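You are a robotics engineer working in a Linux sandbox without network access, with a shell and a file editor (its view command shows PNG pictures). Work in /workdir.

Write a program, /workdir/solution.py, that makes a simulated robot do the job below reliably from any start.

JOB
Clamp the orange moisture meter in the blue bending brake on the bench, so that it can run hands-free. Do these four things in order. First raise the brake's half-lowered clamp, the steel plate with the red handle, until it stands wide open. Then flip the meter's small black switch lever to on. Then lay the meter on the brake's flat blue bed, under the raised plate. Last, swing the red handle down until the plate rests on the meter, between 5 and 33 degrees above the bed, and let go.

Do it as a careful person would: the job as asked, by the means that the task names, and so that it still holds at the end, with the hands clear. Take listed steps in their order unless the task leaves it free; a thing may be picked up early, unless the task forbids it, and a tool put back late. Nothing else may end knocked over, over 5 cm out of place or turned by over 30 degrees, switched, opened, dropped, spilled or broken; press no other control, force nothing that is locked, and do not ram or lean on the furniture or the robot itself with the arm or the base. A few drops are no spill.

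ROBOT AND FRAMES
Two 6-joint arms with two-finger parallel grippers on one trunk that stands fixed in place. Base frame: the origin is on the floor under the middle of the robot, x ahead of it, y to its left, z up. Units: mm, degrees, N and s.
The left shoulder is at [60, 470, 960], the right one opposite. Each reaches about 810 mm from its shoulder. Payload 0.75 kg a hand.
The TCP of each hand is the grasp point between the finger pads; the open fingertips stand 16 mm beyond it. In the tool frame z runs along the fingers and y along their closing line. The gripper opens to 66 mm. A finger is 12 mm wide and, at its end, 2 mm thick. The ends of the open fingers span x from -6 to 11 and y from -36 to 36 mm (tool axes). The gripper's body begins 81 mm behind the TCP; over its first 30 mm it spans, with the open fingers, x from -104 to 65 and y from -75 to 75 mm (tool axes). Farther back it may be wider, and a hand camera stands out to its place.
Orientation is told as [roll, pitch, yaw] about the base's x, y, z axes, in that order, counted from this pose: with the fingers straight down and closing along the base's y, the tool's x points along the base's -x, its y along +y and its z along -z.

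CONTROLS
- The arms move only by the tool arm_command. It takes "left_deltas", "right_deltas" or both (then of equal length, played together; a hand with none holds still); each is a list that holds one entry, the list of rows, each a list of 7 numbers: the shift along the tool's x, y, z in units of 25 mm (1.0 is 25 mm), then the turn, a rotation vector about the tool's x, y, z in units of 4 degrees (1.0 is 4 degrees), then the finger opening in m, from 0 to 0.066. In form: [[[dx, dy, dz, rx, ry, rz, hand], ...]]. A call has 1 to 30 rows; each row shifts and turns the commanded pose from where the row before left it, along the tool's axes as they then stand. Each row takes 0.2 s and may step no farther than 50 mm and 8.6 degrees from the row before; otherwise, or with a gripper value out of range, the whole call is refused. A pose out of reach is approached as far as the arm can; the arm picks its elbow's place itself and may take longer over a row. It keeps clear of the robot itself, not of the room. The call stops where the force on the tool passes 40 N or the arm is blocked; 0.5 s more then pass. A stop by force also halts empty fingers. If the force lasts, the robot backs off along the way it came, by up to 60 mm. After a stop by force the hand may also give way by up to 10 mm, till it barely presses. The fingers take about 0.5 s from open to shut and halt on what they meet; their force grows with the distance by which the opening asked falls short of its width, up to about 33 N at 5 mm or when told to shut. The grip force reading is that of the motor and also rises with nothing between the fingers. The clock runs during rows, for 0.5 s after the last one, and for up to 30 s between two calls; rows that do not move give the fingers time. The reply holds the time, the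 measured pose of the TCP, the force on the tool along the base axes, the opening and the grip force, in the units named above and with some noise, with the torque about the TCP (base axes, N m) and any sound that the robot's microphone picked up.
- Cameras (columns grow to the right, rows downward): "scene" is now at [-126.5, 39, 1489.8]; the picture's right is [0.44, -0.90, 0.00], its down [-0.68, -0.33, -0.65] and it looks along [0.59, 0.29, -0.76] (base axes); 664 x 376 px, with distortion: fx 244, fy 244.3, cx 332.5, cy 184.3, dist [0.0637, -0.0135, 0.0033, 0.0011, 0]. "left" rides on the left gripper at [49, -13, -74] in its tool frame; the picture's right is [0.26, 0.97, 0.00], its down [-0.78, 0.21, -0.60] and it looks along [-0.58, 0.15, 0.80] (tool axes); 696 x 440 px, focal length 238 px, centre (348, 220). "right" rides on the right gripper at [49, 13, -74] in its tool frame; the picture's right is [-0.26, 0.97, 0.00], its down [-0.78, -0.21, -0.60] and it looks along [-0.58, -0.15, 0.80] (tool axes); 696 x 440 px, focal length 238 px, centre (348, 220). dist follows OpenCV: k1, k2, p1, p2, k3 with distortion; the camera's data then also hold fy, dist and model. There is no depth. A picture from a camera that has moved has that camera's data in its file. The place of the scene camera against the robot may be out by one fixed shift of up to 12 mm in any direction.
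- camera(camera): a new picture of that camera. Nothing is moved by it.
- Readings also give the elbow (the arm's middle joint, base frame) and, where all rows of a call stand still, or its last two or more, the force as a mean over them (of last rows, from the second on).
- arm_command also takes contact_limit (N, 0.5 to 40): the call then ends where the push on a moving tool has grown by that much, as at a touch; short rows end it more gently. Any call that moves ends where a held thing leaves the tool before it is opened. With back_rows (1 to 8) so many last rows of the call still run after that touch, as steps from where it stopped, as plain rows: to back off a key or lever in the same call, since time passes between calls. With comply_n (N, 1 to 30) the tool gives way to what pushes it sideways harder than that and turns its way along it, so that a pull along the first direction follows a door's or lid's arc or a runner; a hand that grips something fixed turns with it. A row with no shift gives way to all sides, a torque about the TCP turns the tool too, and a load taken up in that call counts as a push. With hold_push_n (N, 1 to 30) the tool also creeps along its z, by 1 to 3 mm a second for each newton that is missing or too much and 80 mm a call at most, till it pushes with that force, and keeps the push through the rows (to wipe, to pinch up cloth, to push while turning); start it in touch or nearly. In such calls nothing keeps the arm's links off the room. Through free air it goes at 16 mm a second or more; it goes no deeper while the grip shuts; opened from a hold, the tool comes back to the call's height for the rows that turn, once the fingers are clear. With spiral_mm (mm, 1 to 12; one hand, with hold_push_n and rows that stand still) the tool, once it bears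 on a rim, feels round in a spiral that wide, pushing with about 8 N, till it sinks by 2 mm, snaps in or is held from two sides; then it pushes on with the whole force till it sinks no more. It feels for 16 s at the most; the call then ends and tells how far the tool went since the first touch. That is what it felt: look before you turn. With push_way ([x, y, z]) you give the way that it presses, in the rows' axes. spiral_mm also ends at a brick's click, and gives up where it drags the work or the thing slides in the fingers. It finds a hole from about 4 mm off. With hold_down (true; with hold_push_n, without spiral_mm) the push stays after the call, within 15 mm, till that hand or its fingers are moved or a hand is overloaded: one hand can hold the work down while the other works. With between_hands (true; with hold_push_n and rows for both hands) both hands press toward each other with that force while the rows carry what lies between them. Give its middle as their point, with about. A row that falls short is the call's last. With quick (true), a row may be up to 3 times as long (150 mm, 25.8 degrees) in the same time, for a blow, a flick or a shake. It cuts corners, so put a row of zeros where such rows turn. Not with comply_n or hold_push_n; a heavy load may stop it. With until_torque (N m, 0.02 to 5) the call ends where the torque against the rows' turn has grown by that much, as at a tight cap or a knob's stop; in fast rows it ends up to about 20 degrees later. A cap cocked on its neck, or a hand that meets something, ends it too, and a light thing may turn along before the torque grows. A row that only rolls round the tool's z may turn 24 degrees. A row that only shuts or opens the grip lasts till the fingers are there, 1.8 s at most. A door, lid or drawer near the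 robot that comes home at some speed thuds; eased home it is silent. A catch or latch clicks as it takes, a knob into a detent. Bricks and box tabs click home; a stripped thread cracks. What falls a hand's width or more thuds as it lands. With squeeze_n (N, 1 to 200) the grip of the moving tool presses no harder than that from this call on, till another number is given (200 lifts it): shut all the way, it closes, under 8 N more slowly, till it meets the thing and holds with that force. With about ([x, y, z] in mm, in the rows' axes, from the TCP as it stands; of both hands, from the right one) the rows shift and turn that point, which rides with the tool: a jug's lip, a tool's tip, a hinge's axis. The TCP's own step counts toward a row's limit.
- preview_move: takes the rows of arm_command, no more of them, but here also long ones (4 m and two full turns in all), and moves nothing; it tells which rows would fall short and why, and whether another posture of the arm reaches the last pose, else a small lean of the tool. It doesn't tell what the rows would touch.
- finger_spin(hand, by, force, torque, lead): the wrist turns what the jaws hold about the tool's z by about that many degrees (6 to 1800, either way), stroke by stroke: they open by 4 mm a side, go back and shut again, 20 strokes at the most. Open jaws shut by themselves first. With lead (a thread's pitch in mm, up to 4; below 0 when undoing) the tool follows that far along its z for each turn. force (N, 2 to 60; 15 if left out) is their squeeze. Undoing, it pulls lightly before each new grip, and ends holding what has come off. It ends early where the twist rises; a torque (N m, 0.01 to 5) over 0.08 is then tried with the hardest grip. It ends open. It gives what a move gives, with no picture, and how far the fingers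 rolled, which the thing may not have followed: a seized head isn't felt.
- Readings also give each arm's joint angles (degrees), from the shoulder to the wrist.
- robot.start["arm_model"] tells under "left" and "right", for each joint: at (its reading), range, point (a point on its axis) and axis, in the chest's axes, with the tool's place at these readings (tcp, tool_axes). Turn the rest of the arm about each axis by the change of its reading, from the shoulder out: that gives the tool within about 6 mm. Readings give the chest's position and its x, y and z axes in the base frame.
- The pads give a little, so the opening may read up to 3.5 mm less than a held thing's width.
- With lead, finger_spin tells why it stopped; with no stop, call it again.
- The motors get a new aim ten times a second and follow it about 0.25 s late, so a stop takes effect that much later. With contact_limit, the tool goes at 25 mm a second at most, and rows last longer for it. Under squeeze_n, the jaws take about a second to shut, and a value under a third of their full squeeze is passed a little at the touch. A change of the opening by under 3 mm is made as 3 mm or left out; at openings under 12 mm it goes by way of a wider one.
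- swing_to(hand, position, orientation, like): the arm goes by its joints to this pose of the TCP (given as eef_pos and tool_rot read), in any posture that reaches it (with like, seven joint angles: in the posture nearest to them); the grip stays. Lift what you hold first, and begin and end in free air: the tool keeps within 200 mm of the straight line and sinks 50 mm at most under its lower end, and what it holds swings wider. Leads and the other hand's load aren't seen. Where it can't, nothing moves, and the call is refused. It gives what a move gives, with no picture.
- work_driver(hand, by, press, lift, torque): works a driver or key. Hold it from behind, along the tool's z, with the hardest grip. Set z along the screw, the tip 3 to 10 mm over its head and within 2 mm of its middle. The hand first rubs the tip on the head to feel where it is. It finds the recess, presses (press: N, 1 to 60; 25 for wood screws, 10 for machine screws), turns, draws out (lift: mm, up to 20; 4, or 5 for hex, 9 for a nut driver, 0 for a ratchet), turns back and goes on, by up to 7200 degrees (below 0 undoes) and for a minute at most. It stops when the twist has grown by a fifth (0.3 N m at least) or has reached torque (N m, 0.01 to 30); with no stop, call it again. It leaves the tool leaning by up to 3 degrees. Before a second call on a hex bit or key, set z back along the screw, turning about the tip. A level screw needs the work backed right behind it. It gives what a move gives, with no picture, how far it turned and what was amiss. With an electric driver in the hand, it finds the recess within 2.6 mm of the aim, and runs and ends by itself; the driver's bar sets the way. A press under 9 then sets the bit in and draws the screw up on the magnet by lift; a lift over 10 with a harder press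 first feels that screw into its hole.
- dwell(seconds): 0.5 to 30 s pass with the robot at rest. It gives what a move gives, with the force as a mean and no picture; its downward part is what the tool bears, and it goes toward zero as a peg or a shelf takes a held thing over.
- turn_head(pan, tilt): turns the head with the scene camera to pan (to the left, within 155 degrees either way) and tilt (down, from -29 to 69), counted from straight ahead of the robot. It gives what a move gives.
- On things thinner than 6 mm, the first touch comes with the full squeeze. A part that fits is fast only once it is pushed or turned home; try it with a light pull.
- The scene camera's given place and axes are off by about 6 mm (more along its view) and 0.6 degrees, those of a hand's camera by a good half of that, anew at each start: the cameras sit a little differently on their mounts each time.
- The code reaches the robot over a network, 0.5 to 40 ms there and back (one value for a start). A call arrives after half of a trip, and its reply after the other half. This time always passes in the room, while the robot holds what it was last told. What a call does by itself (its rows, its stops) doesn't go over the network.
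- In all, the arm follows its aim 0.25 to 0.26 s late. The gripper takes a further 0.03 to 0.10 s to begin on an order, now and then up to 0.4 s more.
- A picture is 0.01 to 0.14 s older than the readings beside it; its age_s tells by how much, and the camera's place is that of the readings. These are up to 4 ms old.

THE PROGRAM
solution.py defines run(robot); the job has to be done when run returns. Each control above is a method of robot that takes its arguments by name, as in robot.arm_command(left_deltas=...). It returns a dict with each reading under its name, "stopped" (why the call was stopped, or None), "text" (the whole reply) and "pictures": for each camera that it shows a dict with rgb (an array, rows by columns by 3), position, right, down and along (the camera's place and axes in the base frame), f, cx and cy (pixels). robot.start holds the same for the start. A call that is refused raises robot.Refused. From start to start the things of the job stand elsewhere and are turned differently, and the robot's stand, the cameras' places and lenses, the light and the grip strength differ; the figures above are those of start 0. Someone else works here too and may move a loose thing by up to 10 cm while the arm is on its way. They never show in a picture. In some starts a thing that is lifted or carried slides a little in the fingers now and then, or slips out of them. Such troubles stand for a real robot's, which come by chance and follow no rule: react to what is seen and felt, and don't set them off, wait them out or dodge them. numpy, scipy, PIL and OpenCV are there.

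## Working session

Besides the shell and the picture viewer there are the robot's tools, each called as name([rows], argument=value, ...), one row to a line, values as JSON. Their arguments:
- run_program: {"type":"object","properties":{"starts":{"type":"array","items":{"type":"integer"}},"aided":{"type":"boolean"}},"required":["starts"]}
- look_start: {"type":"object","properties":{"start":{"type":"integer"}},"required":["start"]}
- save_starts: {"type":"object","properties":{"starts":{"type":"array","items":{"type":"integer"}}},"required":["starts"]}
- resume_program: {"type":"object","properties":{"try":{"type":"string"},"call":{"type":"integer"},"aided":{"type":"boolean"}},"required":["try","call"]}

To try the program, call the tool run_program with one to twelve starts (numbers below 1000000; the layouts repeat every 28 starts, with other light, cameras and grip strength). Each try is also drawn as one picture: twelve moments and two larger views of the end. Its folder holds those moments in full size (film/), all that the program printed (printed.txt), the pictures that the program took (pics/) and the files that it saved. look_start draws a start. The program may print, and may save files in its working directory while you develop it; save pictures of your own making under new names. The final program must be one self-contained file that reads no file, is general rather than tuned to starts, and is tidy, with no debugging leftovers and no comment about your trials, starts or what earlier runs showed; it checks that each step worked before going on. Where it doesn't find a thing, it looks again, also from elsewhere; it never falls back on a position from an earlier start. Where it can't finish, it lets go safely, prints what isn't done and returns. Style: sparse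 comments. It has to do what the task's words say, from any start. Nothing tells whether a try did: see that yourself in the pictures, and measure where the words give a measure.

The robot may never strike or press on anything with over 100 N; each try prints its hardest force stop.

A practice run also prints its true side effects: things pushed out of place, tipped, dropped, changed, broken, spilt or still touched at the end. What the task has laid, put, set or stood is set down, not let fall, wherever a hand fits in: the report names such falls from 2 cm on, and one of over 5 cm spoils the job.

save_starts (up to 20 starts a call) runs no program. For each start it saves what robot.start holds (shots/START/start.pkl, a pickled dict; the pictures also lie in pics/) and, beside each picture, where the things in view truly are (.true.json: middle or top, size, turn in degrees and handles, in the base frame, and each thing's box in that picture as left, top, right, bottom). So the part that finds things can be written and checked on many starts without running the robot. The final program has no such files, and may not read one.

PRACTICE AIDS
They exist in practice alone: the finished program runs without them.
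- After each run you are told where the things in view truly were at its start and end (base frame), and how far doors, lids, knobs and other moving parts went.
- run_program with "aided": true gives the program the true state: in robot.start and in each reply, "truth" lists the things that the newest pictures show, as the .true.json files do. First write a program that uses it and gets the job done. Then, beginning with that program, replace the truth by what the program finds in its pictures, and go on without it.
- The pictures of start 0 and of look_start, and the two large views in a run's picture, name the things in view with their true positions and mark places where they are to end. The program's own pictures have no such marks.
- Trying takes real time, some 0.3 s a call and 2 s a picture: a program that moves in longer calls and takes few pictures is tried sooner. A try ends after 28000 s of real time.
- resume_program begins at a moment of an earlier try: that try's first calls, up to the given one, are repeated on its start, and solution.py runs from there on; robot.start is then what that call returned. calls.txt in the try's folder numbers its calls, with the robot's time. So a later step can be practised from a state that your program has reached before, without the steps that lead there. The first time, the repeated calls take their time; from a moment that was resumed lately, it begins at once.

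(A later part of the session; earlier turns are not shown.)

```bash
cd /workdir; cat src/d_see.py src/e_find.py
```

```text
# ---------------------------------------------------------------- pictures

SHAPE_SLACK = 0.3


class View:
    """A picture with its camera, and the colour maps that edges are sought in."""

    def __init__(self, picture):
        u, _, vt = np.linalg.svd(np.array([picture["right"], picture["down"], picture["along"]], float).T)
        self.camera = pose(picture["position"], u @ vt)
        self.focus = np.array([picture["f"], picture.get("fy", picture["f"])])
        self.centre = np.array([picture["cx"], picture["cy"]])
        self.dist = np.array(picture.get("dist", np.zeros(5)), float)
        self.rgb = cv2.GaussianBlur(np.asarray(picture["rgb"], np.float32), (0, 0), 0.7)
        self.size = np.array(self.rgb.shape[1::-1])
        self.blocked = np.zeros(self.rgb.shape[:2], np.uint8)
        r, g, b = np.moveaxis(np.log(self.rgb + 12), 2, 0)
        root = np.sqrt(self.rgb + 4)
        self.maps = {"any": np.dstack([g, 2 * (b - r)]) / 0.25,
                     "light": g / 0.25,
                     "blue": (b - r) / 0.25,
                     "red": (r - g - np.abs(g - b)) / 0.2,
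                     "orange": (root[..., 0] - root[..., 1]) / 0.6}

    def project(self, points):
        """Pixels of points given in the camera's frame."""
        xy = points[..., :2] / np.maximum(points[..., 2:], 1.0)
        x, y = np.moveaxis(np.clip(xy, -1.9, 1.9), -1, 0)
        k1, k2, p1, p2, k3 = self.dist
        r2 = x * x + y * y
        radial = 1 + r2 * (k1 + r2 * (k2 + r2 * k3))
        bent = [x * radial + 2 * p1 * x * y + p2 * (r2 + 2 * x * x), y * radial + p1 * (r2 + 2 * y * y) + 2 * p2 * x * y]
        return np.stack(bent, -1) * self.focus + self.centre

    def on_plane(self, pixels, height):
        """Where the rays through these pixels meet a level plane."""
        K = np.array([[self.focus[0], 0, self.centre[0]], [0, self.focus[1], self.centre[1]], [0, 0, 1]])
        xy = cv2.undistortPoints(np.asarray(pixels, float).reshape(-1, 1, 2), K, self.dist)[:, 0]
        rays = np.c_[xy, np.ones(len(xy))] @ self.camera[:3, :3].T
        return self.camera[:3, 3] + rays * (height - self.camera[2, 3]) / np.minimum(rays[:, 2:], -1e-3)

    def shows(self, pixels):
        inside = ((pixels > 4) & (pixels < self.size - 5)).all(-1)
        x, y = np.moveaxis(np.clip(pixels, 0, self.size - 1).astype(int), -1, 0)
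        return inside & (self.blocked[y, x] == 0)

    def sample(self, image, pixels):
        flat = pixels.reshape(-1, pixels.shape[-2], 2).astype(np.float32)
        out = cv2.remap(image, flat, None, cv2.INTER_LINEAR, borderMode=cv2.BORDER_REPLICATE)
        return out.reshape(pixels.shape[:-1] + (-1,))

    def edges(self, kind, pixels, normals, reach, keep=5):
        """Offsets along the normals, and strengths, of the clearest steps down in a colour map."""
        offsets = np.arange(-reach - 1.5, reach + 1.6, 0.5)
        spots = pixels[:, None] + offsets[:, None] * normals[:, None]
        colour = self.sample(self.maps[kind], spots)
        step = colour[:, :-4] - colour[:, 4:]
        step = np.linalg.norm(step, axis=2) if kind == "any" else step[..., 0]
        a, b, c = step[:, :-2], step[:, 1:-1], step[:, 2:]
        offsets = offsets[3:-3] + 0.25 * (c - a) / np.maximum(2 * b - a - c, 1e-6)
        strength = np.where((b >= a) & (b > c) & (b > 0.2) & self.shows(spots[:, 3:-3]), np.tanh(b), 0)
        best = np.argsort(-strength, axis=1)[:, :keep]
        return np.take_along_axis(np.clip(offsets, -99, 99), best, 1), np.take_along_axis(strength, best, 1)


# An outline gives, for an eye in its own frame, points with their tangent steps and outward directions.

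def segment(a, b, outward, step):
    a, b = np.asarray(a, float), np.asarray(b, float)
    count = max(1, int(np.linalg.norm(b - a) / step))
    points = a + (np.arange(count)[:, None] + 0.5) / count * (b - a)
    return np.stack(np.broadcast_arrays(points, (b - a) / count, outward), 1)


def box_edges(solid, step):
    parts = []
    for F, half in zip(solid.frames, solid.half):
        for axis, s, t in itertools.product(range(3), (-1, 1), (-1, 1)):
            side, along = np.roll([0, s, t], axis), np.roll([1, 0, 0], axis)
            parts.append(segment(*apply(F, [(side - along) * half, (side + along) * half]), F[:3, :3] @ side, step))
    return np.concatenate(parts)


def frame_edges(x, y0, y1, z, step):
    corners = np.array([(-x, y0, z), (x, y0, z), (x, y1, z), (-x, y1, z)], float)
    return np.concatenate([segment(a, b, unit(np.cross(UP, b - a)), step)
                           for a, b in zip(corners, np.roll(corners, -1, 0))])


def sharp(edges):
    return lambda eye: edges


def rounded(edges, radius):
    """The silhouette of tubes round these edges; of only their outer quarter, where they have an outside."""
    centre, step, outward = np.moveaxis(edges, 1, 0)
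    tangent = unit(step)

    def outline(eye):
        toward = eye - centre
        toward -= tangent * (toward * tangent).sum(1, keepdims=True)
        lean = np.minimum(radius / np.linalg.norm(toward, axis=1, keepdims=True), 1)
        normals = [lean * unit(toward) + way * np.sqrt(1 - lean ** 2) * np.cross(tangent, unit(toward)) for way in (-1, 1)]
        return np.concatenate([np.stack([centre + radius * n, step, n], 1)[(n * outward).min(1) >= 0] for n in normals])
    return outline


class Fit:
    """Finds the values at which the outlines of some things lie on a picture's edges.

    things maps a name to (outline, colour map) pairs. arrange(values) gives the camera's pose and
    each thing's pose; solids maps names to the boxes that hide what lies behind them.
    """

    def __init__(self, view, things, solids, arrange, start, spread, reach=30, guesses=150):
        self.view, self.things, self.solids, self.arrange = view, things, solids, arrange
        self.start, self.spread = np.array(start, float), np.array(spread, float)
        self.values = self.start.copy()
        rng = np.random.default_rng(0)
        rounds = ((reach, guesses, 1.0, (reach / 5, reach / 8, 3, 2, 1.5)), (reach / 3, guesses // 5, 0.25, (3, 2, 1.5, 1.2)),
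                  (4, 1, 0, (1.5, 1.2, 1.0)), (3, 1, 0, (1.0, 1.0)))
        for reach, count, scatter, blurs in rounds:
            trials = rng.normal(size=(max(count, 1), len(self.spread))) * scatter
            trials[0] = 0
            self.refine(reach, trials, blurs)

    def gather(self, reach):
        view = self.view
        camera, poses = self.arrange(self.values)
        nudged = [self.arrange(self.values + 0.01 * d) for d in np.diag(self.spread)]
        solid = [item for name, boxes in self.solids.items() for item in boxes.moved(poses[name]).items]
        found = []
        for name, outlines in self.things.items():
            T = inverse(camera) @ poses[name]
            for outline, kind in outlines:
                point, step, outward = np.moveaxis(outline(inverse(T)[:3, 3]), 1, 0)
                seen = view.shows(view.project(apply(T, point))) & (apply(T, point)[:, 2] > 25)
                if solid:
                    seen &= ~Boxes(solid).hides(camera[:3, 3], apply(poses[name], point))
                if not seen.any():
                    continue
                point, step, outward = point[seen], step[seen], outward[seen]
                pixel = view.project(apply(T, point))
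                along = view.project(apply(T, point + step)) - pixel
                normal = unit(along[:, ::-1] * [1, -1] + 1e-9)
                normal *= np.sign(((view.project(apply(T, point + outward)) - pixel) * normal).sum(1) + 1e-9)[:, None]
                slope = [((view.project(apply(inverse(c) @ p[name], point)) - pixel) * normal).sum(1) * 100 for c, p in nudged]
                weight = np.minimum(np.linalg.norm(along, axis=1) / 4, 1.5)
                slack = np.hypot(1, SHAPE_SLACK * view.focus[0] / apply(T, point)[:, 2:])
                offsets, strengths = view.edges(kind, pixel, normal, reach)
                found.append((np.full(len(point), name), pixel, weight, np.transpose(slope) / slack, offsets / slack, strengths))
        return [np.concatenate(column) for column in zip(*found)]

    def refine(self, reach, trials, blurs):
        self.seen, self.matched = dict.fromkeys(self.things, 0.0), dict.fromkeys(self.things, 0.0)
        self.score, self.doubt = 0.0, self.spread
        found = self.gather(reach)
        if not found:
            return
        names, self.pixels, weight, slope, offsets, strengths = found
        gone = (self.values - self.start) / self.spread
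        for blur in (*blurs, blurs[-1]):
            likely = strengths * np.exp(-0.5 * ((offsets - (trials @ slope.T)[..., None]) / blur) ** 2)
            target, match = offsets[np.arange(len(offsets)), likely.argmax(2)], likely.max(2) * weight
            score = 0.4 * match.sum(1) - 0.5 * ((trials + gone) ** 2).sum(1)
            pull = match[..., None] * slope / blur ** 2
            information = np.swapaxes(pull, 1, 2) @ slope + np.eye(len(gone))
            trials = np.linalg.solve(information, ((pull * target[..., None]).sum(1) - gone)[..., None])[..., 0]
        best = score.argmax()
        self.values = self.values + trials[best] * self.spread
        self.score = score[best]
        self.doubt = np.sqrt(np.diag(np.linalg.inv(information[best]))) * self.spread
        for name in self.things:
            self.seen[name], self.matched[name] = weight[names == name].sum(), match[best, names == name].sum()

    def share(self, name):
        return self.matched[name] / max(self.seen[name], 1e-6)

    def clear(self, name, length=40.0, share=0.5):
        return self.seen[name] > length and self.share(name) > share


# ---------------------------------------------------------------- shapes

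FINGER = np.array([(8.6, 33.2, 16.0), (-1.3, 33.0, 16.0), (-20.0, 37.7, -40.0), (17.4, 49.4, -25.0)])


def finger_corners(opening):
    """Each finger's two tip corners, then a point on its inner edge and one on its outer ridge."""
    return [(FINGER + [0, (opening - OPEN) / 2, 0]) * [1, way, 1] for way in (-1, 1)]


def finger_outline():
    return sharp(np.concatenate([
        part for a, b, c, d in finger_corners(OPEN)
        for part in (segment(a, b, UP, 2), segment(b, c, [-1, 0, 0], 3), segment(a, d, [0, np.sign(a[1]), 0.5], 2))]))


def handle_outline(step):
    x, (_, y, z) = BAR_HALF, BAR
    tubes = [((15 - x, y, z), (x - 15, y, z)), ((-x, y, 14), (-x, y, z - 14)), ((x, y, 14), (x, y, z - 14))]
    return rounded(np.concatenate([segment(a, b, np.zeros(3), step) for a, b in tubes]), BAR_RADIUS)


OUTLINES = {
    "bench": [(sharp(segment((*BENCH_CORNER, 0), (150, BENCH_CORNER[1], 0), [0, -1, 0], 5)), "any"),
              (sharp(segment((*BENCH_CORNER, 0), (BENCH_CORNER[0], 60, 0), [-1, 0, 0], 5)), "any")],
    "brake": [(sharp(box_edges(BRAKE_BODY, 5)), "any")],
    "clamp": [(sharp(box_edges(CLAMP_PLATE, 6)), "any"), (handle_outline(3), "red")],
    "meter": [(rounded(box_edges(boxes([(-20.4, 20.4, -57.8, 57.8, 7.4, 20.2)]), 2.5), 7.45), "orange")],
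    "display": [(sharp(frame_edges(24.0, 15.6, 45.3, DISPLAY_Z, 2)), "orange")]}
SOLIDS = {"brake": BRAKE_BODY + Boxes(SURROUNDINGS.items[1:]),
          "clamp": CLAMP_PLATE + Boxes((T, np.add(spans, [2.3, -2.3] * 3)) for T, spans in CLAMP_HANDLE.items),
          "meter": boxes([(-23, 23, -60, 60, 0, 27)])}


# ---------------------------------------------------------------- searching

def colour_at(view, image, points):
    """A map's values at points of the room, and which of these the picture shows."""
    local = apply(inverse(view.camera), points.reshape(-1, 3)).reshape(points.shape)
    pixels = view.project(local)
    return view.sample(image, pixels)[..., 0], view.shows(pixels) & (local[..., 2] > 25)


def search_brake(view):
    """The place and clamp angle at which the bed looks bluest and the handle reddest."""
    blue, red = (np.clip(view.maps[kind] / 2, 0, 1) for kind in ("blue", "red"))
    bed = np.array([(x, y, BED_Z) for x in (-118, -60, 0, 60, 118) for y in (-187, -150, -115)], float)
    beside = np.array([(x, -212, BED_Z) for x in (-110, -55, 0, 55, 110)] + [(x, -175, BED_Z) for x in (-150, 150)], float)
    bar = BAR + np.outer(np.linspace(-80, 80, 5), [1, 0, 0])
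    x, y, yaw = np.mgrid[330:900:8, -250:520:8, -24:25:8].reshape(3, -1)
    places = pose(np.c_[x, y, np.full(len(x), BENCH_Z)], turn(2, yaw))

    def mean(image, points):
        chunks = [np.prod(colour_at(view, image, apply(part, points)), 0).mean(1)
                  for part in np.array_split(places, len(places) // 20000 + 1)]
        return np.concatenate(chunks)

    score = mean(blue, bed) - 0.7 * mean(blue, beside)
    keep = np.argsort(-score)[:400]
    places, score = places[keep], score[keep]
    angles = np.arange(0.0, 86.0, 5.0)
    total = score + 0.4 * np.array([mean(cv2.dilate(red, np.ones((3, 3))), apply(clamp_frame(a), bar)) for a in angles])
    i, j = np.unravel_index(total.argmax(), total.shape)
    return places[j], angles[i], total[i, j]


def search_meter(view, brake, count=3):
    """The likeliest poses of an orange case with a grey display on the bench or on the bed."""
    root = np.sqrt(view.rgb + 4)
    orange = np.clip(np.minimum(root[..., 0] - root[..., 1], 2 * (root[..., 1] - root[..., 2])), 0, 3.5)
    cell = 3.0
    y, x = np.mgrid[-380:140:cell, -360:330:cell]
    v, u = np.mgrid[-30:31, -30:31] * cell
    walls = SOLIDS["brake"].moved(brake)
    found = []
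    for level, allowed in ((0.0, (x > -290) & (y > -315) & ((np.abs(x) > 140) | (y < -150))),
                           (BED_Z, (np.abs(x) < 145) & (y > -215) & (y < -20))):
        points = apply(brake, np.dstack([x, y, np.full(x.shape, level + 24)]))
        colour, seen = colour_at(view, orange, points)
        seen = (seen & ~walls.hides(view.camera[:3, 3], points.reshape(-1, 3)).reshape(x.shape)).astype(np.float32)

        def mean(mask):
            mask = mask.astype(np.float32) / mask.sum()
            share = cv2.filter2D(seen, -1, mask)
            return cv2.filter2D(colour * seen, -1, mask) / np.maximum(share, 1e-3), share

        for yaw in range(-180, 180, 8):
            across, along, _ = np.moveaxis(np.dstack([u, v, 0 * u]) @ turn(2, yaw), 2, 0)
            inside = (np.abs(across) < 26) & (np.abs(along) < 63)
            around = (np.abs(across) < 46) & (np.abs(along) < 83) & ((np.abs(across) > 33) | (np.abs(along) > 70))
            (case, shown), (rim, _) = mean(inside & (np.abs(along - 30) > 17)), mean(around)
            display, display_shown = mean((np.abs(across) < 20) & (np.abs(along - 30) < 11))
            score = (case - rim + 0.3 * (case - display) * display_shown) * np.minimum(shown / 0.8, 1) * allowed
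            i = np.unravel_index(score.argmax(), score.shape)
            found.append((score[i], brake @ flat_pose(x[i], y[i], level, yaw)))
    best = []
    for score, T in sorted(found, key=lambda item: -item[0]):
        if score > 0.45 and all(gap(T, other)[0] > 25 or gap(T, other)[1] > 40 for _, other in best):
            best.append((score, T))
    return best[:count]


def shows_digits(view, meter):
    """Whether the display is lit; None where the view doesn't tell."""
    y, x = np.mgrid[22:40, -18:19]
    points = apply(meter, np.dstack([x, y, np.full(x.shape, DISPLAY_Z)]))
    light, seen = colour_at(view, view.maps["light"], points)
    seen &= ~boxes([(-11, 11, -46, -9, 28, 61)], meter).hides(view.camera[:3, 3], points.reshape(-1, 3)).reshape(x.shape)
    top, bottom = view.project(apply(inverse(view.camera), points[[0, -1], 18]))
    if seen.mean() < 0.35 or np.linalg.norm(top - bottom) < 14:
        return None
    ink = np.percentile(cv2.morphologyEx(light, cv2.MORPH_BLACKHAT, np.ones((7, 7)))[seen], 85)
    return True if ink > 0.7 else False if ink < 0.3 else None


def nudged(T, values):
    """A pose shifted by three values and turned by three more about its own origin."""
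    return pose(T[:3, 3] + values[:3], from_vector(values[3:6]) @ T[:3, :3])


def slid(T, values):
    return pose(T[:3, 3] + [values[0], values[1], values[2]], turn(2, values[3]) @ T[:3, :3])
```

```bash
cd /workdir; cat src/f_sight.py src/g_plan.py; cat dev/log.py dev/s.sh
```

```text
class Sight:
    """What is known of the brake and the meter. The brake, once found, anchors all cameras."""

    def __init__(self, rig):
        self.rig = rig
        self.brake = self.angle = self.meter = None
        self.lit = False
        self.looked_from = {}
        self.scene_error = np.zeros(6)
        self.mounts = {}

    def places(self, angle, meter):
        places = {"bench": self.brake, "brake": self.brake, "clamp": self.brake @ clamp_frame(angle)}
        return places if meter is None else {**places, "meter": meter, "display": meter}

    def calibrate(self, arm, picture):
        """Find how a hand's camera sits on its mount from the open fingers in its picture."""
        view = View(picture)
        given = inverse(arm.read_pose) @ view.camera
        fit = Fit(view, {"fingers": [(finger_outline(), "any")]}, {},
                  lambda v: (nudged(given, v), {"fingers": np.eye(4)}), np.zeros(6), [3.5] * 3 + [0.3] * 3, 40, 400)
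        if fit.share("fingers") > self.mounts.get(arm.side, (0, None))[0]:
            self.mounts[arm.side] = fit.share("fingers"), nudged(given, fit.values)

    def hand_view(self, arm):
        picture = self.rig.picture(arm.side)
        if self.mounts[arm.side][0] < 0.8 and arm.reading("opening") > OPEN - 1:
            self.calibrate(arm, picture)
        view, mount = View(picture), self.mounts[arm.side][1]
        view.camera = arm.pose @ mount
        for corners in finger_corners(arm.reading("opening")):
            a, b, c, d = view.project(apply(inverse(mount), corners))
            wedge = [d + 900 * unit(d - a) - [0, 200], d, a, b, b + 900 * unit(c - b), [a[0] + 2000 * np.sign(d[0] - a[0]), 900]]
            cv2.fillPoly(view.blocked, [np.int32(wedge)], 1)
        view.blocked = cv2.dilate(view.blocked, np.ones((7, 7)))
        self.block_arms(view, [other for other in self.rig.arms.values() if other is not arm])
        return view

    def scene_view(self):
        view = View(self.rig.picture("scene"))
        view.camera = nudged(view.camera, self.scene_error)
        self.block_arms(view, self.rig.arms.values())
        return view

    @staticmethod
    def block_arms(view, arms):
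        for arm in arms:
            centres, radii = arm.spheres(arm.q, arm.reading("opening"))
            centres = apply(inverse(view.camera), centres)
            for centre, radius in zip(centres, radii):
                if centre[2] > radius + 10 and np.abs(centre[:2]).max() < 1.9 * centre[2]:
                    size = view.focus[0] * radius / centre[2]
                    cv2.circle(view.blocked, tuple(map(int, view.project(centre))), int(size), 1, -1)

    def find_brake(self, view):
        guess, angle, score = search_brake(view)
        fit = Fit(view, {name: OUTLINES[name] for name in ("brake", "clamp")}, {name: SOLIDS[name] for name in ("brake", "clamp")},
                  lambda v: (shifted(view.camera, [0, 0, v[5]]), {"brake": slid(guess, v), "clamp": slid(guess, v) @ clamp_frame(v[4])}),
                  [0, 0, 0, 0, angle, 0], [10, 10, 3, 4, 5, 7], 14)
        if score < 0.5 or min(fit.share("brake"), fit.share("clamp")) < 0.45:
            return False
        self.brake, self.angle = slid(guess, fit.values), fit.values[4]
        self.scene_error[2] += fit.values[5]
        view.camera = shifted(view.camera, [0, 0, fit.values[5]])
        return True

    def match(self, view, pivot, camera_spread, angle_spread, meter, meter_spread, held=False, reach=30, guesses=200):
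        """Fit the camera's error about a pivot, the clamp's angle and the meter's pose at once."""
        centre = apply(inverse(meter), pivot) if held else np.zeros(3)

        def arrange(v):
            error = nudged(pose(pivot), v) @ pose(-pivot)
            moved = None if meter is None else meter @ nudged(pose(centre), v[7:]) @ pose(-centre)
            return error @ view.camera, self.places(v[6], error @ moved if held else moved)

        names = self.places(0, meter)
        fit = Fit(view, {name: OUTLINES[name] for name in names}, {name: SOLIDS[name] for name in names if name in SOLIDS},
                  arrange, np.r_[np.zeros(6), self.angle, np.zeros(6)],
                  np.r_[np.repeat(camera_spread, 3), angle_spread, meter_spread], reach, guesses)
        fit.camera, places = arrange(fit.values)
        fit.angle, fit.meter = fit.values[6], places.get("meter")
        fit.anchored = fit.clear("brake") or fit.clear("bench")
        fit.meter_clear = meter is not None and fit.clear("meter", 12, 0.4) and fit.clear("display", 5, 0.5)
        fit.meter_gone = meter is not None and fit.seen["meter"] > 20 and fit.share("meter") < 0.25
        return fit

    def search(self, view, camera_spread=(1, 0.2)):
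        """The best fit among the places where a view seems to show the meter, or None."""
        fits = [self.match(view, view.camera[:3, 3], camera_spread, 0.5, guess, (5, 5, 0.3, 0.1, 0.1, 6), reach=16, guesses=100)
                for _, guess in search_meter(view, self.brake)]
        return max((fit for fit in fits if fit.meter_clear), default=None,
                   key=lambda fit: (fit.matched["meter"] + fit.matched["display"]) * fit.share("display"))

    def on_bed(self, meter):
        return meter[..., 2, 3] - self.brake[2, 3] > BED_Z / 2

    def lay_flat(self, meter):
        """A lying meter's pose, put level on the bed or the bench."""
        return flat_pose(*meter[:2, 3], self.brake[2, 3] + BED_Z * self.on_bed(meter), yaw_of(meter))

    def survey(self):
        """Update the clamp and the meter from the scene camera's picture."""
        view = self.scene_view()
        fit = self.match(view, view.camera[:3, 3], (3, 0.5), 3, self.meter, (3, 3, 0.3, 0.1, 0.1, 3), reach=12)
        if fit.clear("brake"):
            view.camera = fit.camera
        if fit.clear("clamp"):
            self.angle = fit.angle
        fit = self.search(view) or fit
        if fit.meter_clear:
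            self.meter = self.lay_flat(fit.meter)
        return fit

    def look(self, arm, held=None, angle_spread=0.3, seek=True):
        """Correct an arm's pose, and what its camera shows, from one picture. held is the meter's pose in the hand."""
        view = self.hand_view(arm)
        travel = np.linalg.norm((arm.q - self.looked_from.get(arm.side, 1e3)) * MM_PER_DEGREE)
        spread = min(2 + 0.02 * travel, 10), min(0.7 + 0.005 * travel, 2.5)
        meter = self.meter if held is None else arm.pose @ held
        freedom = (4, 4, 0.3, 0.1, 0.1, 3) if held is None else (1.5, 4, 3, 4, 1, 1.5)
        for wider in (1, 2.2):
            fit = self.match(view, arm.pose[:3, 3], np.multiply(spread, min(wider, 1.6)), angle_spread, meter,
                             np.multiply(freedom, wider), held is not None, 30 * wider, int(200 * wider ** 2))
            if fit.meter_clear or (fit.anchored and not seek):
                break
        if seek and held is None and not fit.meter_clear:
            if fit.anchored:
                view.camera, spread = fit.camera, (1.5, 0.4)
            fit = self.search(view, spread) or fit
        if fit.anchored or (fit.meter_clear and held is None):
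            tool = fit.camera @ inverse(self.mounts[arm.side][1])
            arm.shift, arm.twist = tool[:3, 3] - arm.read_pose[:3, 3], tool[:3, :3] @ arm.read_pose[:3, :3].T
            self.looked_from[arm.side] = arm.q
        if fit.clear("clamp", 40, 0.35):
            self.angle = fit.angle
        fit.lit = None
        if fit.meter_clear:
            meter = arm.pose @ self.mounts[arm.side][1] @ inverse(fit.camera) @ fit.meter
            self.meter = meter if held is not None else self.lay_flat(meter)
            view.camera = fit.camera
            fit.lit = shows_digits(view, fit.meter)
            self.lit = self.lit if fit.lit is None else fit.lit
        return fit


# ---------------------------------------------------------------- planning

def grasp_pose(along, tilt, facing):
    """A grasp across the meter's case. The hand leans back from the end that its camera faces."""
    return pose([0, along, 21.0 - 0.04 * abs(tilt)], turn(2, 90 - 90 * facing) @ turn(0, tilt) @ turn(2, 270) @ DOWN)


def push_pose(tilt, heading):
    """A hand with the tip of its shut fingers at the origin, leaning back from +y."""
    return pose(axes=turn(2, heading) @ turn(0, tilt) @ turn(2, 270) @ DOWN) @ pose([-3.6, 0, -16])


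def handle_pose(angle):
    """The grasp of the handle's near leg in the brake's frame. It pivots a little to stay off the bed and wall."""
    nod = -10 + 30 * (np.asarray(angle, float) - 15) / 70
    axes = turn(2, 22) @ turn(1, -nod) @ np.array([[0, 0, 1], [0, -1, 0], [1, 0, 0.0]])
    return clamp_frame(angle) @ pose([-BAR_HALF, BAR[1], 32], axes) @ pose([0, 0, 5])


def backed(T, by):
    return T @ pose([0, 0, -by])


CARRIES = [(along, tilt, facing) for facing in (1, -1) for tilt in (-15, 0, 10, 20, 30, 38, 44, 50, 55, 60)
           for along in (-36, -22, -10, 2, 14)]
CARRY_POSES = np.array([grasp_pose(along * facing, tilt, facing) for along, tilt, facing in CARRIES])
CARRY_COSTS = np.array([0.12 * abs(along + 7 * np.sin(np.radians(tilt))) + 2 * (tilt < 0) for along, tilt, _ in CARRIES])
HOLD_POSES = np.array([grasp_pose(along, tilt, -1) for along in (22, 36) for tilt in range(0, 51, 10)])
PUSH_POSES = np.array([push_pose(tilt, heading) for tilt in (20, 30, 40, 50) for heading in range(-60, 61, 20)])
PUSH_COSTS = 3 * (1 - PUSH_POSES[:, 0, 1] ** 2)
STROKE = pose([(0, -58, 47), (0, -20, 47)])
METER_SPHERES = (np.array([(x, y, 14) for x in (-14, 14) for y in np.linspace(-51, 51, 6)] + [(0, 70, 14), (0, -28, 45)], float),
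                 np.array([14.5] * 13 + [18.0]))
VIEW_BACK = 75.0
AMPLE, LEAST, DETOUR = 18.0, 3.0, 3.5
LIFT_BENCH, LIFT_BED = 16.0, 30.0
Stops = collections.namedtuple("Stops", "poses ease roll")


def spacing(a, b):
    """The least gap between two sets of spheres, each given as centres (..., n, 3) and radii."""
    distance = np.linalg.norm(a[0][..., :, None, :] - b[0][..., None, :, :], axis=-1)
    return (distance - a[1][:, None] - b[1]).min((-1, -2))


def on_bench(local):
    """How far points of the brake's frame lie inside the bench's near edges."""
    return np.minimum(local[..., 0] - BENCH_CORNER[0], local[..., 1] - BENCH_CORNER[1])


class Planner:
    """Chooses grasps and places by their ease: the least room, in mm, that they leave to things and joint limits."""

    def __init__(self, rig, sight):
        self.arms, self.sight = list(rig.arms.values()), sight
        self.spots = self.beds = self.lay_worth = self.flip_worth = None

    def furniture(self, bench=True):
        things = BRAKE_BODY + Boxes(SURROUNDINGS.items[not bench:]) + (CLAMP_PLATE + CLAMP_HANDLE).moved(clamp_frame(self.sight.angle))
        return things.moved(self.sight.brake) + ROBOT_STAND

    def other(self, arm):
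        return self.arms[1 - self.arms.index(arm)]

    def clearance(self, arm, q, things, opening=OPEN, tips=0.0):
        centres, radii = arm.spheres(q, opening)
        room = things.distance(centres) - radii
        room[..., FINGERTIPS] += tips
        return room.min(-1)

    def ease(self, arm, tools, opening=OPEN):
        q, room = arm.solve(tools)
        ease = np.minimum(1.5 * room, AMPLE)
        near = ease > 0
        if near.any():
            ease[near] = np.minimum(ease[near], self.clearance(arm, q[near], self.furniture(), opening, AMPLE - 2))
        return ease - 0.15 * np.maximum(48 - q[..., 2], 0)

    def reach_ease(self, arm, meters, tools):
        """For each meter pose and each tool pose on it, with the way in."""
        tools = meters[:, None] @ tools
        return np.minimum(self.ease(arm, tools), self.ease(arm, backed(tools, VIEW_BACK)) + 3)

    def stops(self, meters):
        """Places of the meter with the ease of each arm's grasps there, and the wrist's roll in them."""
        ease = np.hstack([self.reach_ease(arm, meters, CARRY_POSES) - CARRY_COSTS for arm in self.arms])
        roll = np.hstack([arm.solve(meters[:, None] @ CARRY_POSES)[0][..., 5] for arm in self.arms])
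        return Stops(meters, ease, roll)

    @staticmethod
    def links(start, goal):
        """Ease of carrying the meter, by start, goal and grasp."""
        turns = np.abs(wrap(np.subtract.outer(*([yaw_of(T) for T in stops.poses] for stops in (start, goal)))))
        unwound = (np.abs(start.roll[:, None] - goal.roll) < 160) & (turns < 140)[..., None]
        return np.where(unwound, np.minimum(start.ease[:, None], goal.ease), -np.inf)

    def flips(self, meters):
        """Ease by meter pose, holding arm, its grasp and the other hand's pose."""
        table = []
        for holder in self.arms:
            pusher = self.other(holder)
            holds, pushes = meters[:, None] @ HOLD_POSES, meters[:, None] @ STROKE[1] @ PUSH_POSES
            push = np.minimum(self.reach_ease(pusher, meters, STROKE[0] @ PUSH_POSES), self.ease(pusher, pushes, 0.0))
            ease = np.minimum(self.reach_ease(holder, meters, HOLD_POSES)[:, :, None], push[:, None] - PUSH_COSTS)
            m, h, p = np.nonzero(ease > 0)
            (a, ra), (b, rb) = (arm.spheres(arm.solve(T)[0], OPEN) for arm, T in ((holder, holds), (pusher, pushes)))
            apart = spacing((a[m, h, 12:], ra[12:]), (b[m, p, 12:], rb[12:]))
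            ease[m, h, p] = np.minimum(ease[m, h, p], 0.5 * apart)
            table.append(ease)
        dragged = apply(inverse(self.sight.brake) @ meters, METER_SPHERES[0] + [0, 20, 0])
        ahead = (BRAKE_BODY.distance(dragged) - METER_SPHERES[1]).min(1) + 10
        return np.minimum(np.stack(table, 1), np.where(self.sight.on_bed(meters), 0, ahead)[:, None, None, None])

    def prepare(self):
        """Rate spots on the bench by how well the job goes on from them."""
        brake = self.sight.brake
        x, y, yaw = np.mgrid[-230:-139:15, -245:-119:20, -180:180:15].reshape(3, -1)
        spots = pose(np.c_[x, y, 0 * x], turn(2, yaw))
        body = apply(spots, METER_SPHERES[0])
        inside = on_bench(body).min(1) - 14
        fit = (inside > 0) & ((BRAKE_BODY.distance(body) - METER_SPHERES[1]).min(1) > 18)
        self.spots = self.stops(brake @ spots[fit])
        self.spots.ease[:] -= 0.12 * np.maximum(25 - inside[fit], 0)[:, None]

        x, y, yaw = np.mgrid[-60:21:10, -146:-137:8, -60:61:5].reshape(3, -1)
        beds = pose(np.c_[x, y, np.full(len(x), BED_Z)], turn(2, yaw))
        fit = (METER_SOLID.distance(apply(inverse(beds), GAUGE_PINS)).min(1) > 15) & (np.abs(yaw) >= 20)
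        self.beds = self.stops(brake @ beds[fit])
        lifted = self.stops(shifted(self.beds.poses, UP * LIFT_BED))
        self.beds.ease[:] = np.minimum(self.beds.ease, lifted.ease) - 0.05 * np.abs(x[fit])[:, None]

        moves = self.links(self.spots, self.spots).max(2)

        def spread(worth):
            for _ in range(3):
                worth = np.maximum(worth, np.minimum(moves, worth).max(1) - DETOUR)
            return worth

        self.lay_worth = spread(self.links(self.spots, self.beds).max((1, 2)))
        self.flip_worth = spread(np.minimum(self.flips(self.spots.poses).max((1, 2, 3)), self.lay_worth + DETOUR))

    def options(self, switched):
        """What to do next with the meter, best first: flip its lever, or carry it to a spot or the bed."""
        if self.spots is None:
            self.prepare()
        meter = self.sight.meter
        now, found = self.stops(meter[None]), []
        goals = [(self.spots, self.lay_worth if switched else self.flip_worth, DETOUR)]
        if switched:
            goals.append((self.beds, np.full(len(self.beds.poses), np.inf), 0.0))
        else:
            ease = self.flips(meter[None])[0]
            for k in np.argsort(-ease, axis=None)[:3]:
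                side, hold, push = np.unravel_index(k, ease.shape)
                found.append((ease.flat[k], ease.flat[k], ("flip", self.arms[side], HOLD_POSES[hold], PUSH_POSES[push])))
        for goal, onward, cost in goals:
            distance, angle = np.array([gap(meter, place) for place in goal.poses]).T
            ease = self.links(now, goal)[0]
            worth = np.minimum(ease, onward[:, None]) + 0.05 * (now.ease + goal.ease - 2 * AMPLE)
            worth -= (cost + 0.003 * distance + 0.006 * angle)[:, None]
            worth[(distance < 12) & (angle < 10)] = -np.inf
            for k in np.argsort(-worth.max(0))[:6]:
                i, (side, grasp) = worth[:, k].argmax(), divmod(k, len(CARRY_POSES))
                found.append((worth[i, k], ease[i, k], ("carry", self.arms[side], CARRY_POSES[grasp], goal.poses[i])))
        return [option for _, ease, option in sorted(found, key=lambda item: -item[0]) if ease > LEAST]

    def lookouts(self):
        """Tool poses from which a hand's camera overlooks the bench beside and before the brake."""
        for x, y in ((-210, -240), (-90, -250), (-220, -100)):
            tools = self.sight.brake @ pose([x, y, 150]) @ PUSH_POSES
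            ease = np.array([self.ease(arm, tools) for arm in self.arms]) + 3 * PUSH_POSES[:, 2, 2] ** 2
            side, best = np.unravel_index(ease.argmax(), ease.shape)
            if ease[side, best] > 10:
                yield self.arms[side], tools[best]

    def arm_route(self, arm, goal):
        things = self.furniture()
        if self.sight.meter is not None:
            things += METER_SOLID.moved(self.sight.meter)
        other = self.other(arm)
        beside = other.spheres(other.q, other.reading("opening"))

        def clearance(q):
            return np.minimum(self.clearance(arm, q, things, arm.grip), spacing(arm.spheres(q, arm.grip), beside))

        path = route(arm.q, goal, MM_PER_DEGREE, (arm.kin.low, arm.kin.high), clearance, 30.0)
        if path is None:
            raise Trouble(f"no free way for the {arm.side} arm")
        return path

    def lifted(self, meter):
        """A level pose that clears the bench or the bed."""
        height = self.sight.brake[2, 3] + (BED_Z + LIFT_BED if self.sight.on_bed(meter) else LIFT_BENCH)
        return flat_pose(*meter[:2, 3], max(meter[2, 3], height), yaw_of(meter))

    def meter_route(self, arm, grasp, goal):
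        """Level poses of the held meter, kept low and over the bench, to just above a goal; or None."""
        brake, things = self.sight.brake, self.furniture()
        raised = self.furniture(bench=False) + boxes([(-136, 136, -203, 0, 85, BED_Z + 12)], brake)
        a, b = (np.r_[T[:3, 3], yaw_of(T)] for T in map(self.lifted, (self.sight.meter, goal)))
        b[3] = a[3] + wrap(b[3] - a[3])

        def poses(states):
            return pose(states[:, :3], turn(2, states[:, 3]))

        def clearance(states):
            T = poses(states)
            q, room = arm.solve(T @ grasp)
            body = (raised.distance(apply(T, METER_SPHERES[0])) - METER_SPHERES[1]).min(1)
            edge = on_bench(apply(inverse(brake), states[:, :3])) - 15
            return np.min([3 * room + 8, self.clearance(arm, q, things, OPEN, AMPLE), body, edge], 0)

        low, high = np.minimum(a, b), np.maximum(a, b)
        limits = low - [150, 150, 0, 45], high + [150, 150, 0, 45]
        path = route(a, b, np.array([1, 1, 1, 2.0]), limits, clearance, 15.0)
        return None if path is None else poses(path)
import pickle,traceback,time
from PIL import Image,ImageDraw
np.set_printoptions(precision=1,suppress=True,linewidth=190)
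LOG=[];LOOKS=[];LOGF=open('dbg.txt','w')
def dbg(*a): print(len(LOG),*a,file=LOGF,flush=True)
_call=Rig.call
def call(self,name,**kw):
    r=_call(self,name,**kw);LOG.append((name,kw,{k:v for k,v in r.items() if k!='pictures'}))
    if name=='arm_command':
        s='left' if 'left_deltas' in kw else 'right';arm=self.arms[s]
        extra=[f'{k}={v}' for k,v in r.items() if not k.startswith(('left_','right_','chest','head','left joints','right joints','stops so')) and k not in('time_s','text','stopped','truth','pictures','taken')]
        dbg(' ',s[0],'n',len(kw[s+'_deltas'][0]),'t',r['time_s'],'at',arm.pose[:3,3],'F',np.array(r[s+'_force']).round().astype(int),'o',r[s+'_opening'],(r['stopped'] or '')[:90],*extra)
    return r
Rig.call=call
def overlay(view,px,name):
    a=(255*(view.rgb/255)**.75).astype('uint8');a[(view.blocked>0)&(a[...,2]<220),2]+=25;im=Image.fromarray(a);im=im.resize((im.width*2,im.height*2),Image.BICUBIC);d=ImageDraw.Draw(im)
    for p in (px+.5)*2: d.rectangle([*(p-.6),*(p+.6)],fill='lime')
    im.save(f'fit_{len(LOG):03d}_{name}.jpg',quality=85)
def true_of(name):
    for t in (LOG[-1][2].get('truth') or []):
        if t['name']==name: return t
def desc(T,B): L=inverse(B)@T;return '(%.1f,%.1f,%.1f|%.1f)'%(*L[:3,3],yaw_of(L))
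def truth_text():
    m,w,c=(true_of(n) for n in('moisture meter','moisture meter power switch','flashing brake clamp'));o=''
    if c: dbg.piv=np.array(c['pivot'])-[0,0,121];o+=' TRUE a%.1f'%c['now']
    if m and hasattr(dbg,'piv'): o+=' TRUE '+desc(flat_pose(*m['centre'][:2],m['foot_top_z'][0],m['yaw'])@pose([0,-6.5,0]),pose(dbg.piv))+' tilt%s'%m['tilt']
    if w: o+=' TRUE sw%.0f'%(w['now']-25)
    return o
_look=Sight.look
def look(self,arm,held=None,*a,**k):
    t=time.process_time();f=_look(self,arm,held,*a,**k);v=f.view
    overlay(v,getattr(f,'pixels',np.zeros((0,2))),arm.side)
    LOOKS.append((len(LOG),arm.side,f.camera,f.meter,f.meter_clear,self.brake,self.angle,np.packbits(v.blocked>0),true_of('moisture meter power switch')))
    rel='' if self.meter is None else inverse(self.meter)@arm.pose
    dbg('LOOK',arm.side[0],'held' if held is not None else '',f.values[:6],' '.join('%s %d/%.2f'%(n[:2],f.seen[n],f.share(n)) for n in f.seen),'a%.1f'%self.angle,'' if self.meter is None else desc(self.meter,self.brake)+' tcp '+str(rel[:3,3])+' t%.0f'%np.degrees(np.arcsin(rel[1,2])),'' if f.meter_clear else 'NOMETER','' if f.lit is None else 'ON' if f.lit else 'off',truth_text());return f
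Sight.look=look
_survey=Sight.survey
def survey(self):
    r=_survey(self);overlay(r.view,r.pixels,'scene');dbg('SURVEY',r.meter_clear,' '.join('%s %d/%.2f'%(n[:2],r.seen[n],r.share(n)) for n in r.seen),'a%.1f'%self.angle,'' if self.meter is None else desc(self.meter,self.brake),truth_text() if LOG else '');return r
Sight.survey=survey
def traced(name):
    fn=getattr(Job,name)
    def w(self,*a,**k):
        dbg('==',name,*[x.side if isinstance(x,Arm) else (desc(x,self.sight.brake) if x[2,3]>500 else 'g%.0f t%.0f c%+d'%(x[1,3],np.degrees(np.arcsin(x[1,2])),np.sign(x[1,0]))) if isinstance(x,np.ndarray) else x for x in a if not callable(x)])
        try: return fn(self,*a,**k)
        except Exception as e: dbg('!!',name,repr(e));raise
    setattr(Job,name,w)
for n in('swing','carry','flip','take','set_down','stroke','let_go','find_meter','lower_clamp'): traced(n)
_run=run
def run(robot):
    try: _run(robot)
    finally: pickle.dump(LOG,open('log.pkl','wb'));pickle.dump(LOOKS,open('looks.pkl','wb'))
#!/bin/bash
# usage: s.sh RUNDIR [from] [to]  : compact log
awk -v a=${2:-0} -v b=${3:-9999} '$1>=a && $1<=b' /workdir/runs/$1/dbg.txt | sed -e 's/stopped in row/STOP/; s/(.* hand): the force on the tool passed its limit at/F/; s/(the readings are.*//; s/ lever None//; s/TRUE a85.0 //; s/ TRUE sw/ sw/; s/cl 0\/0.00 //; s/  */ /g' | cut -c1-230
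```

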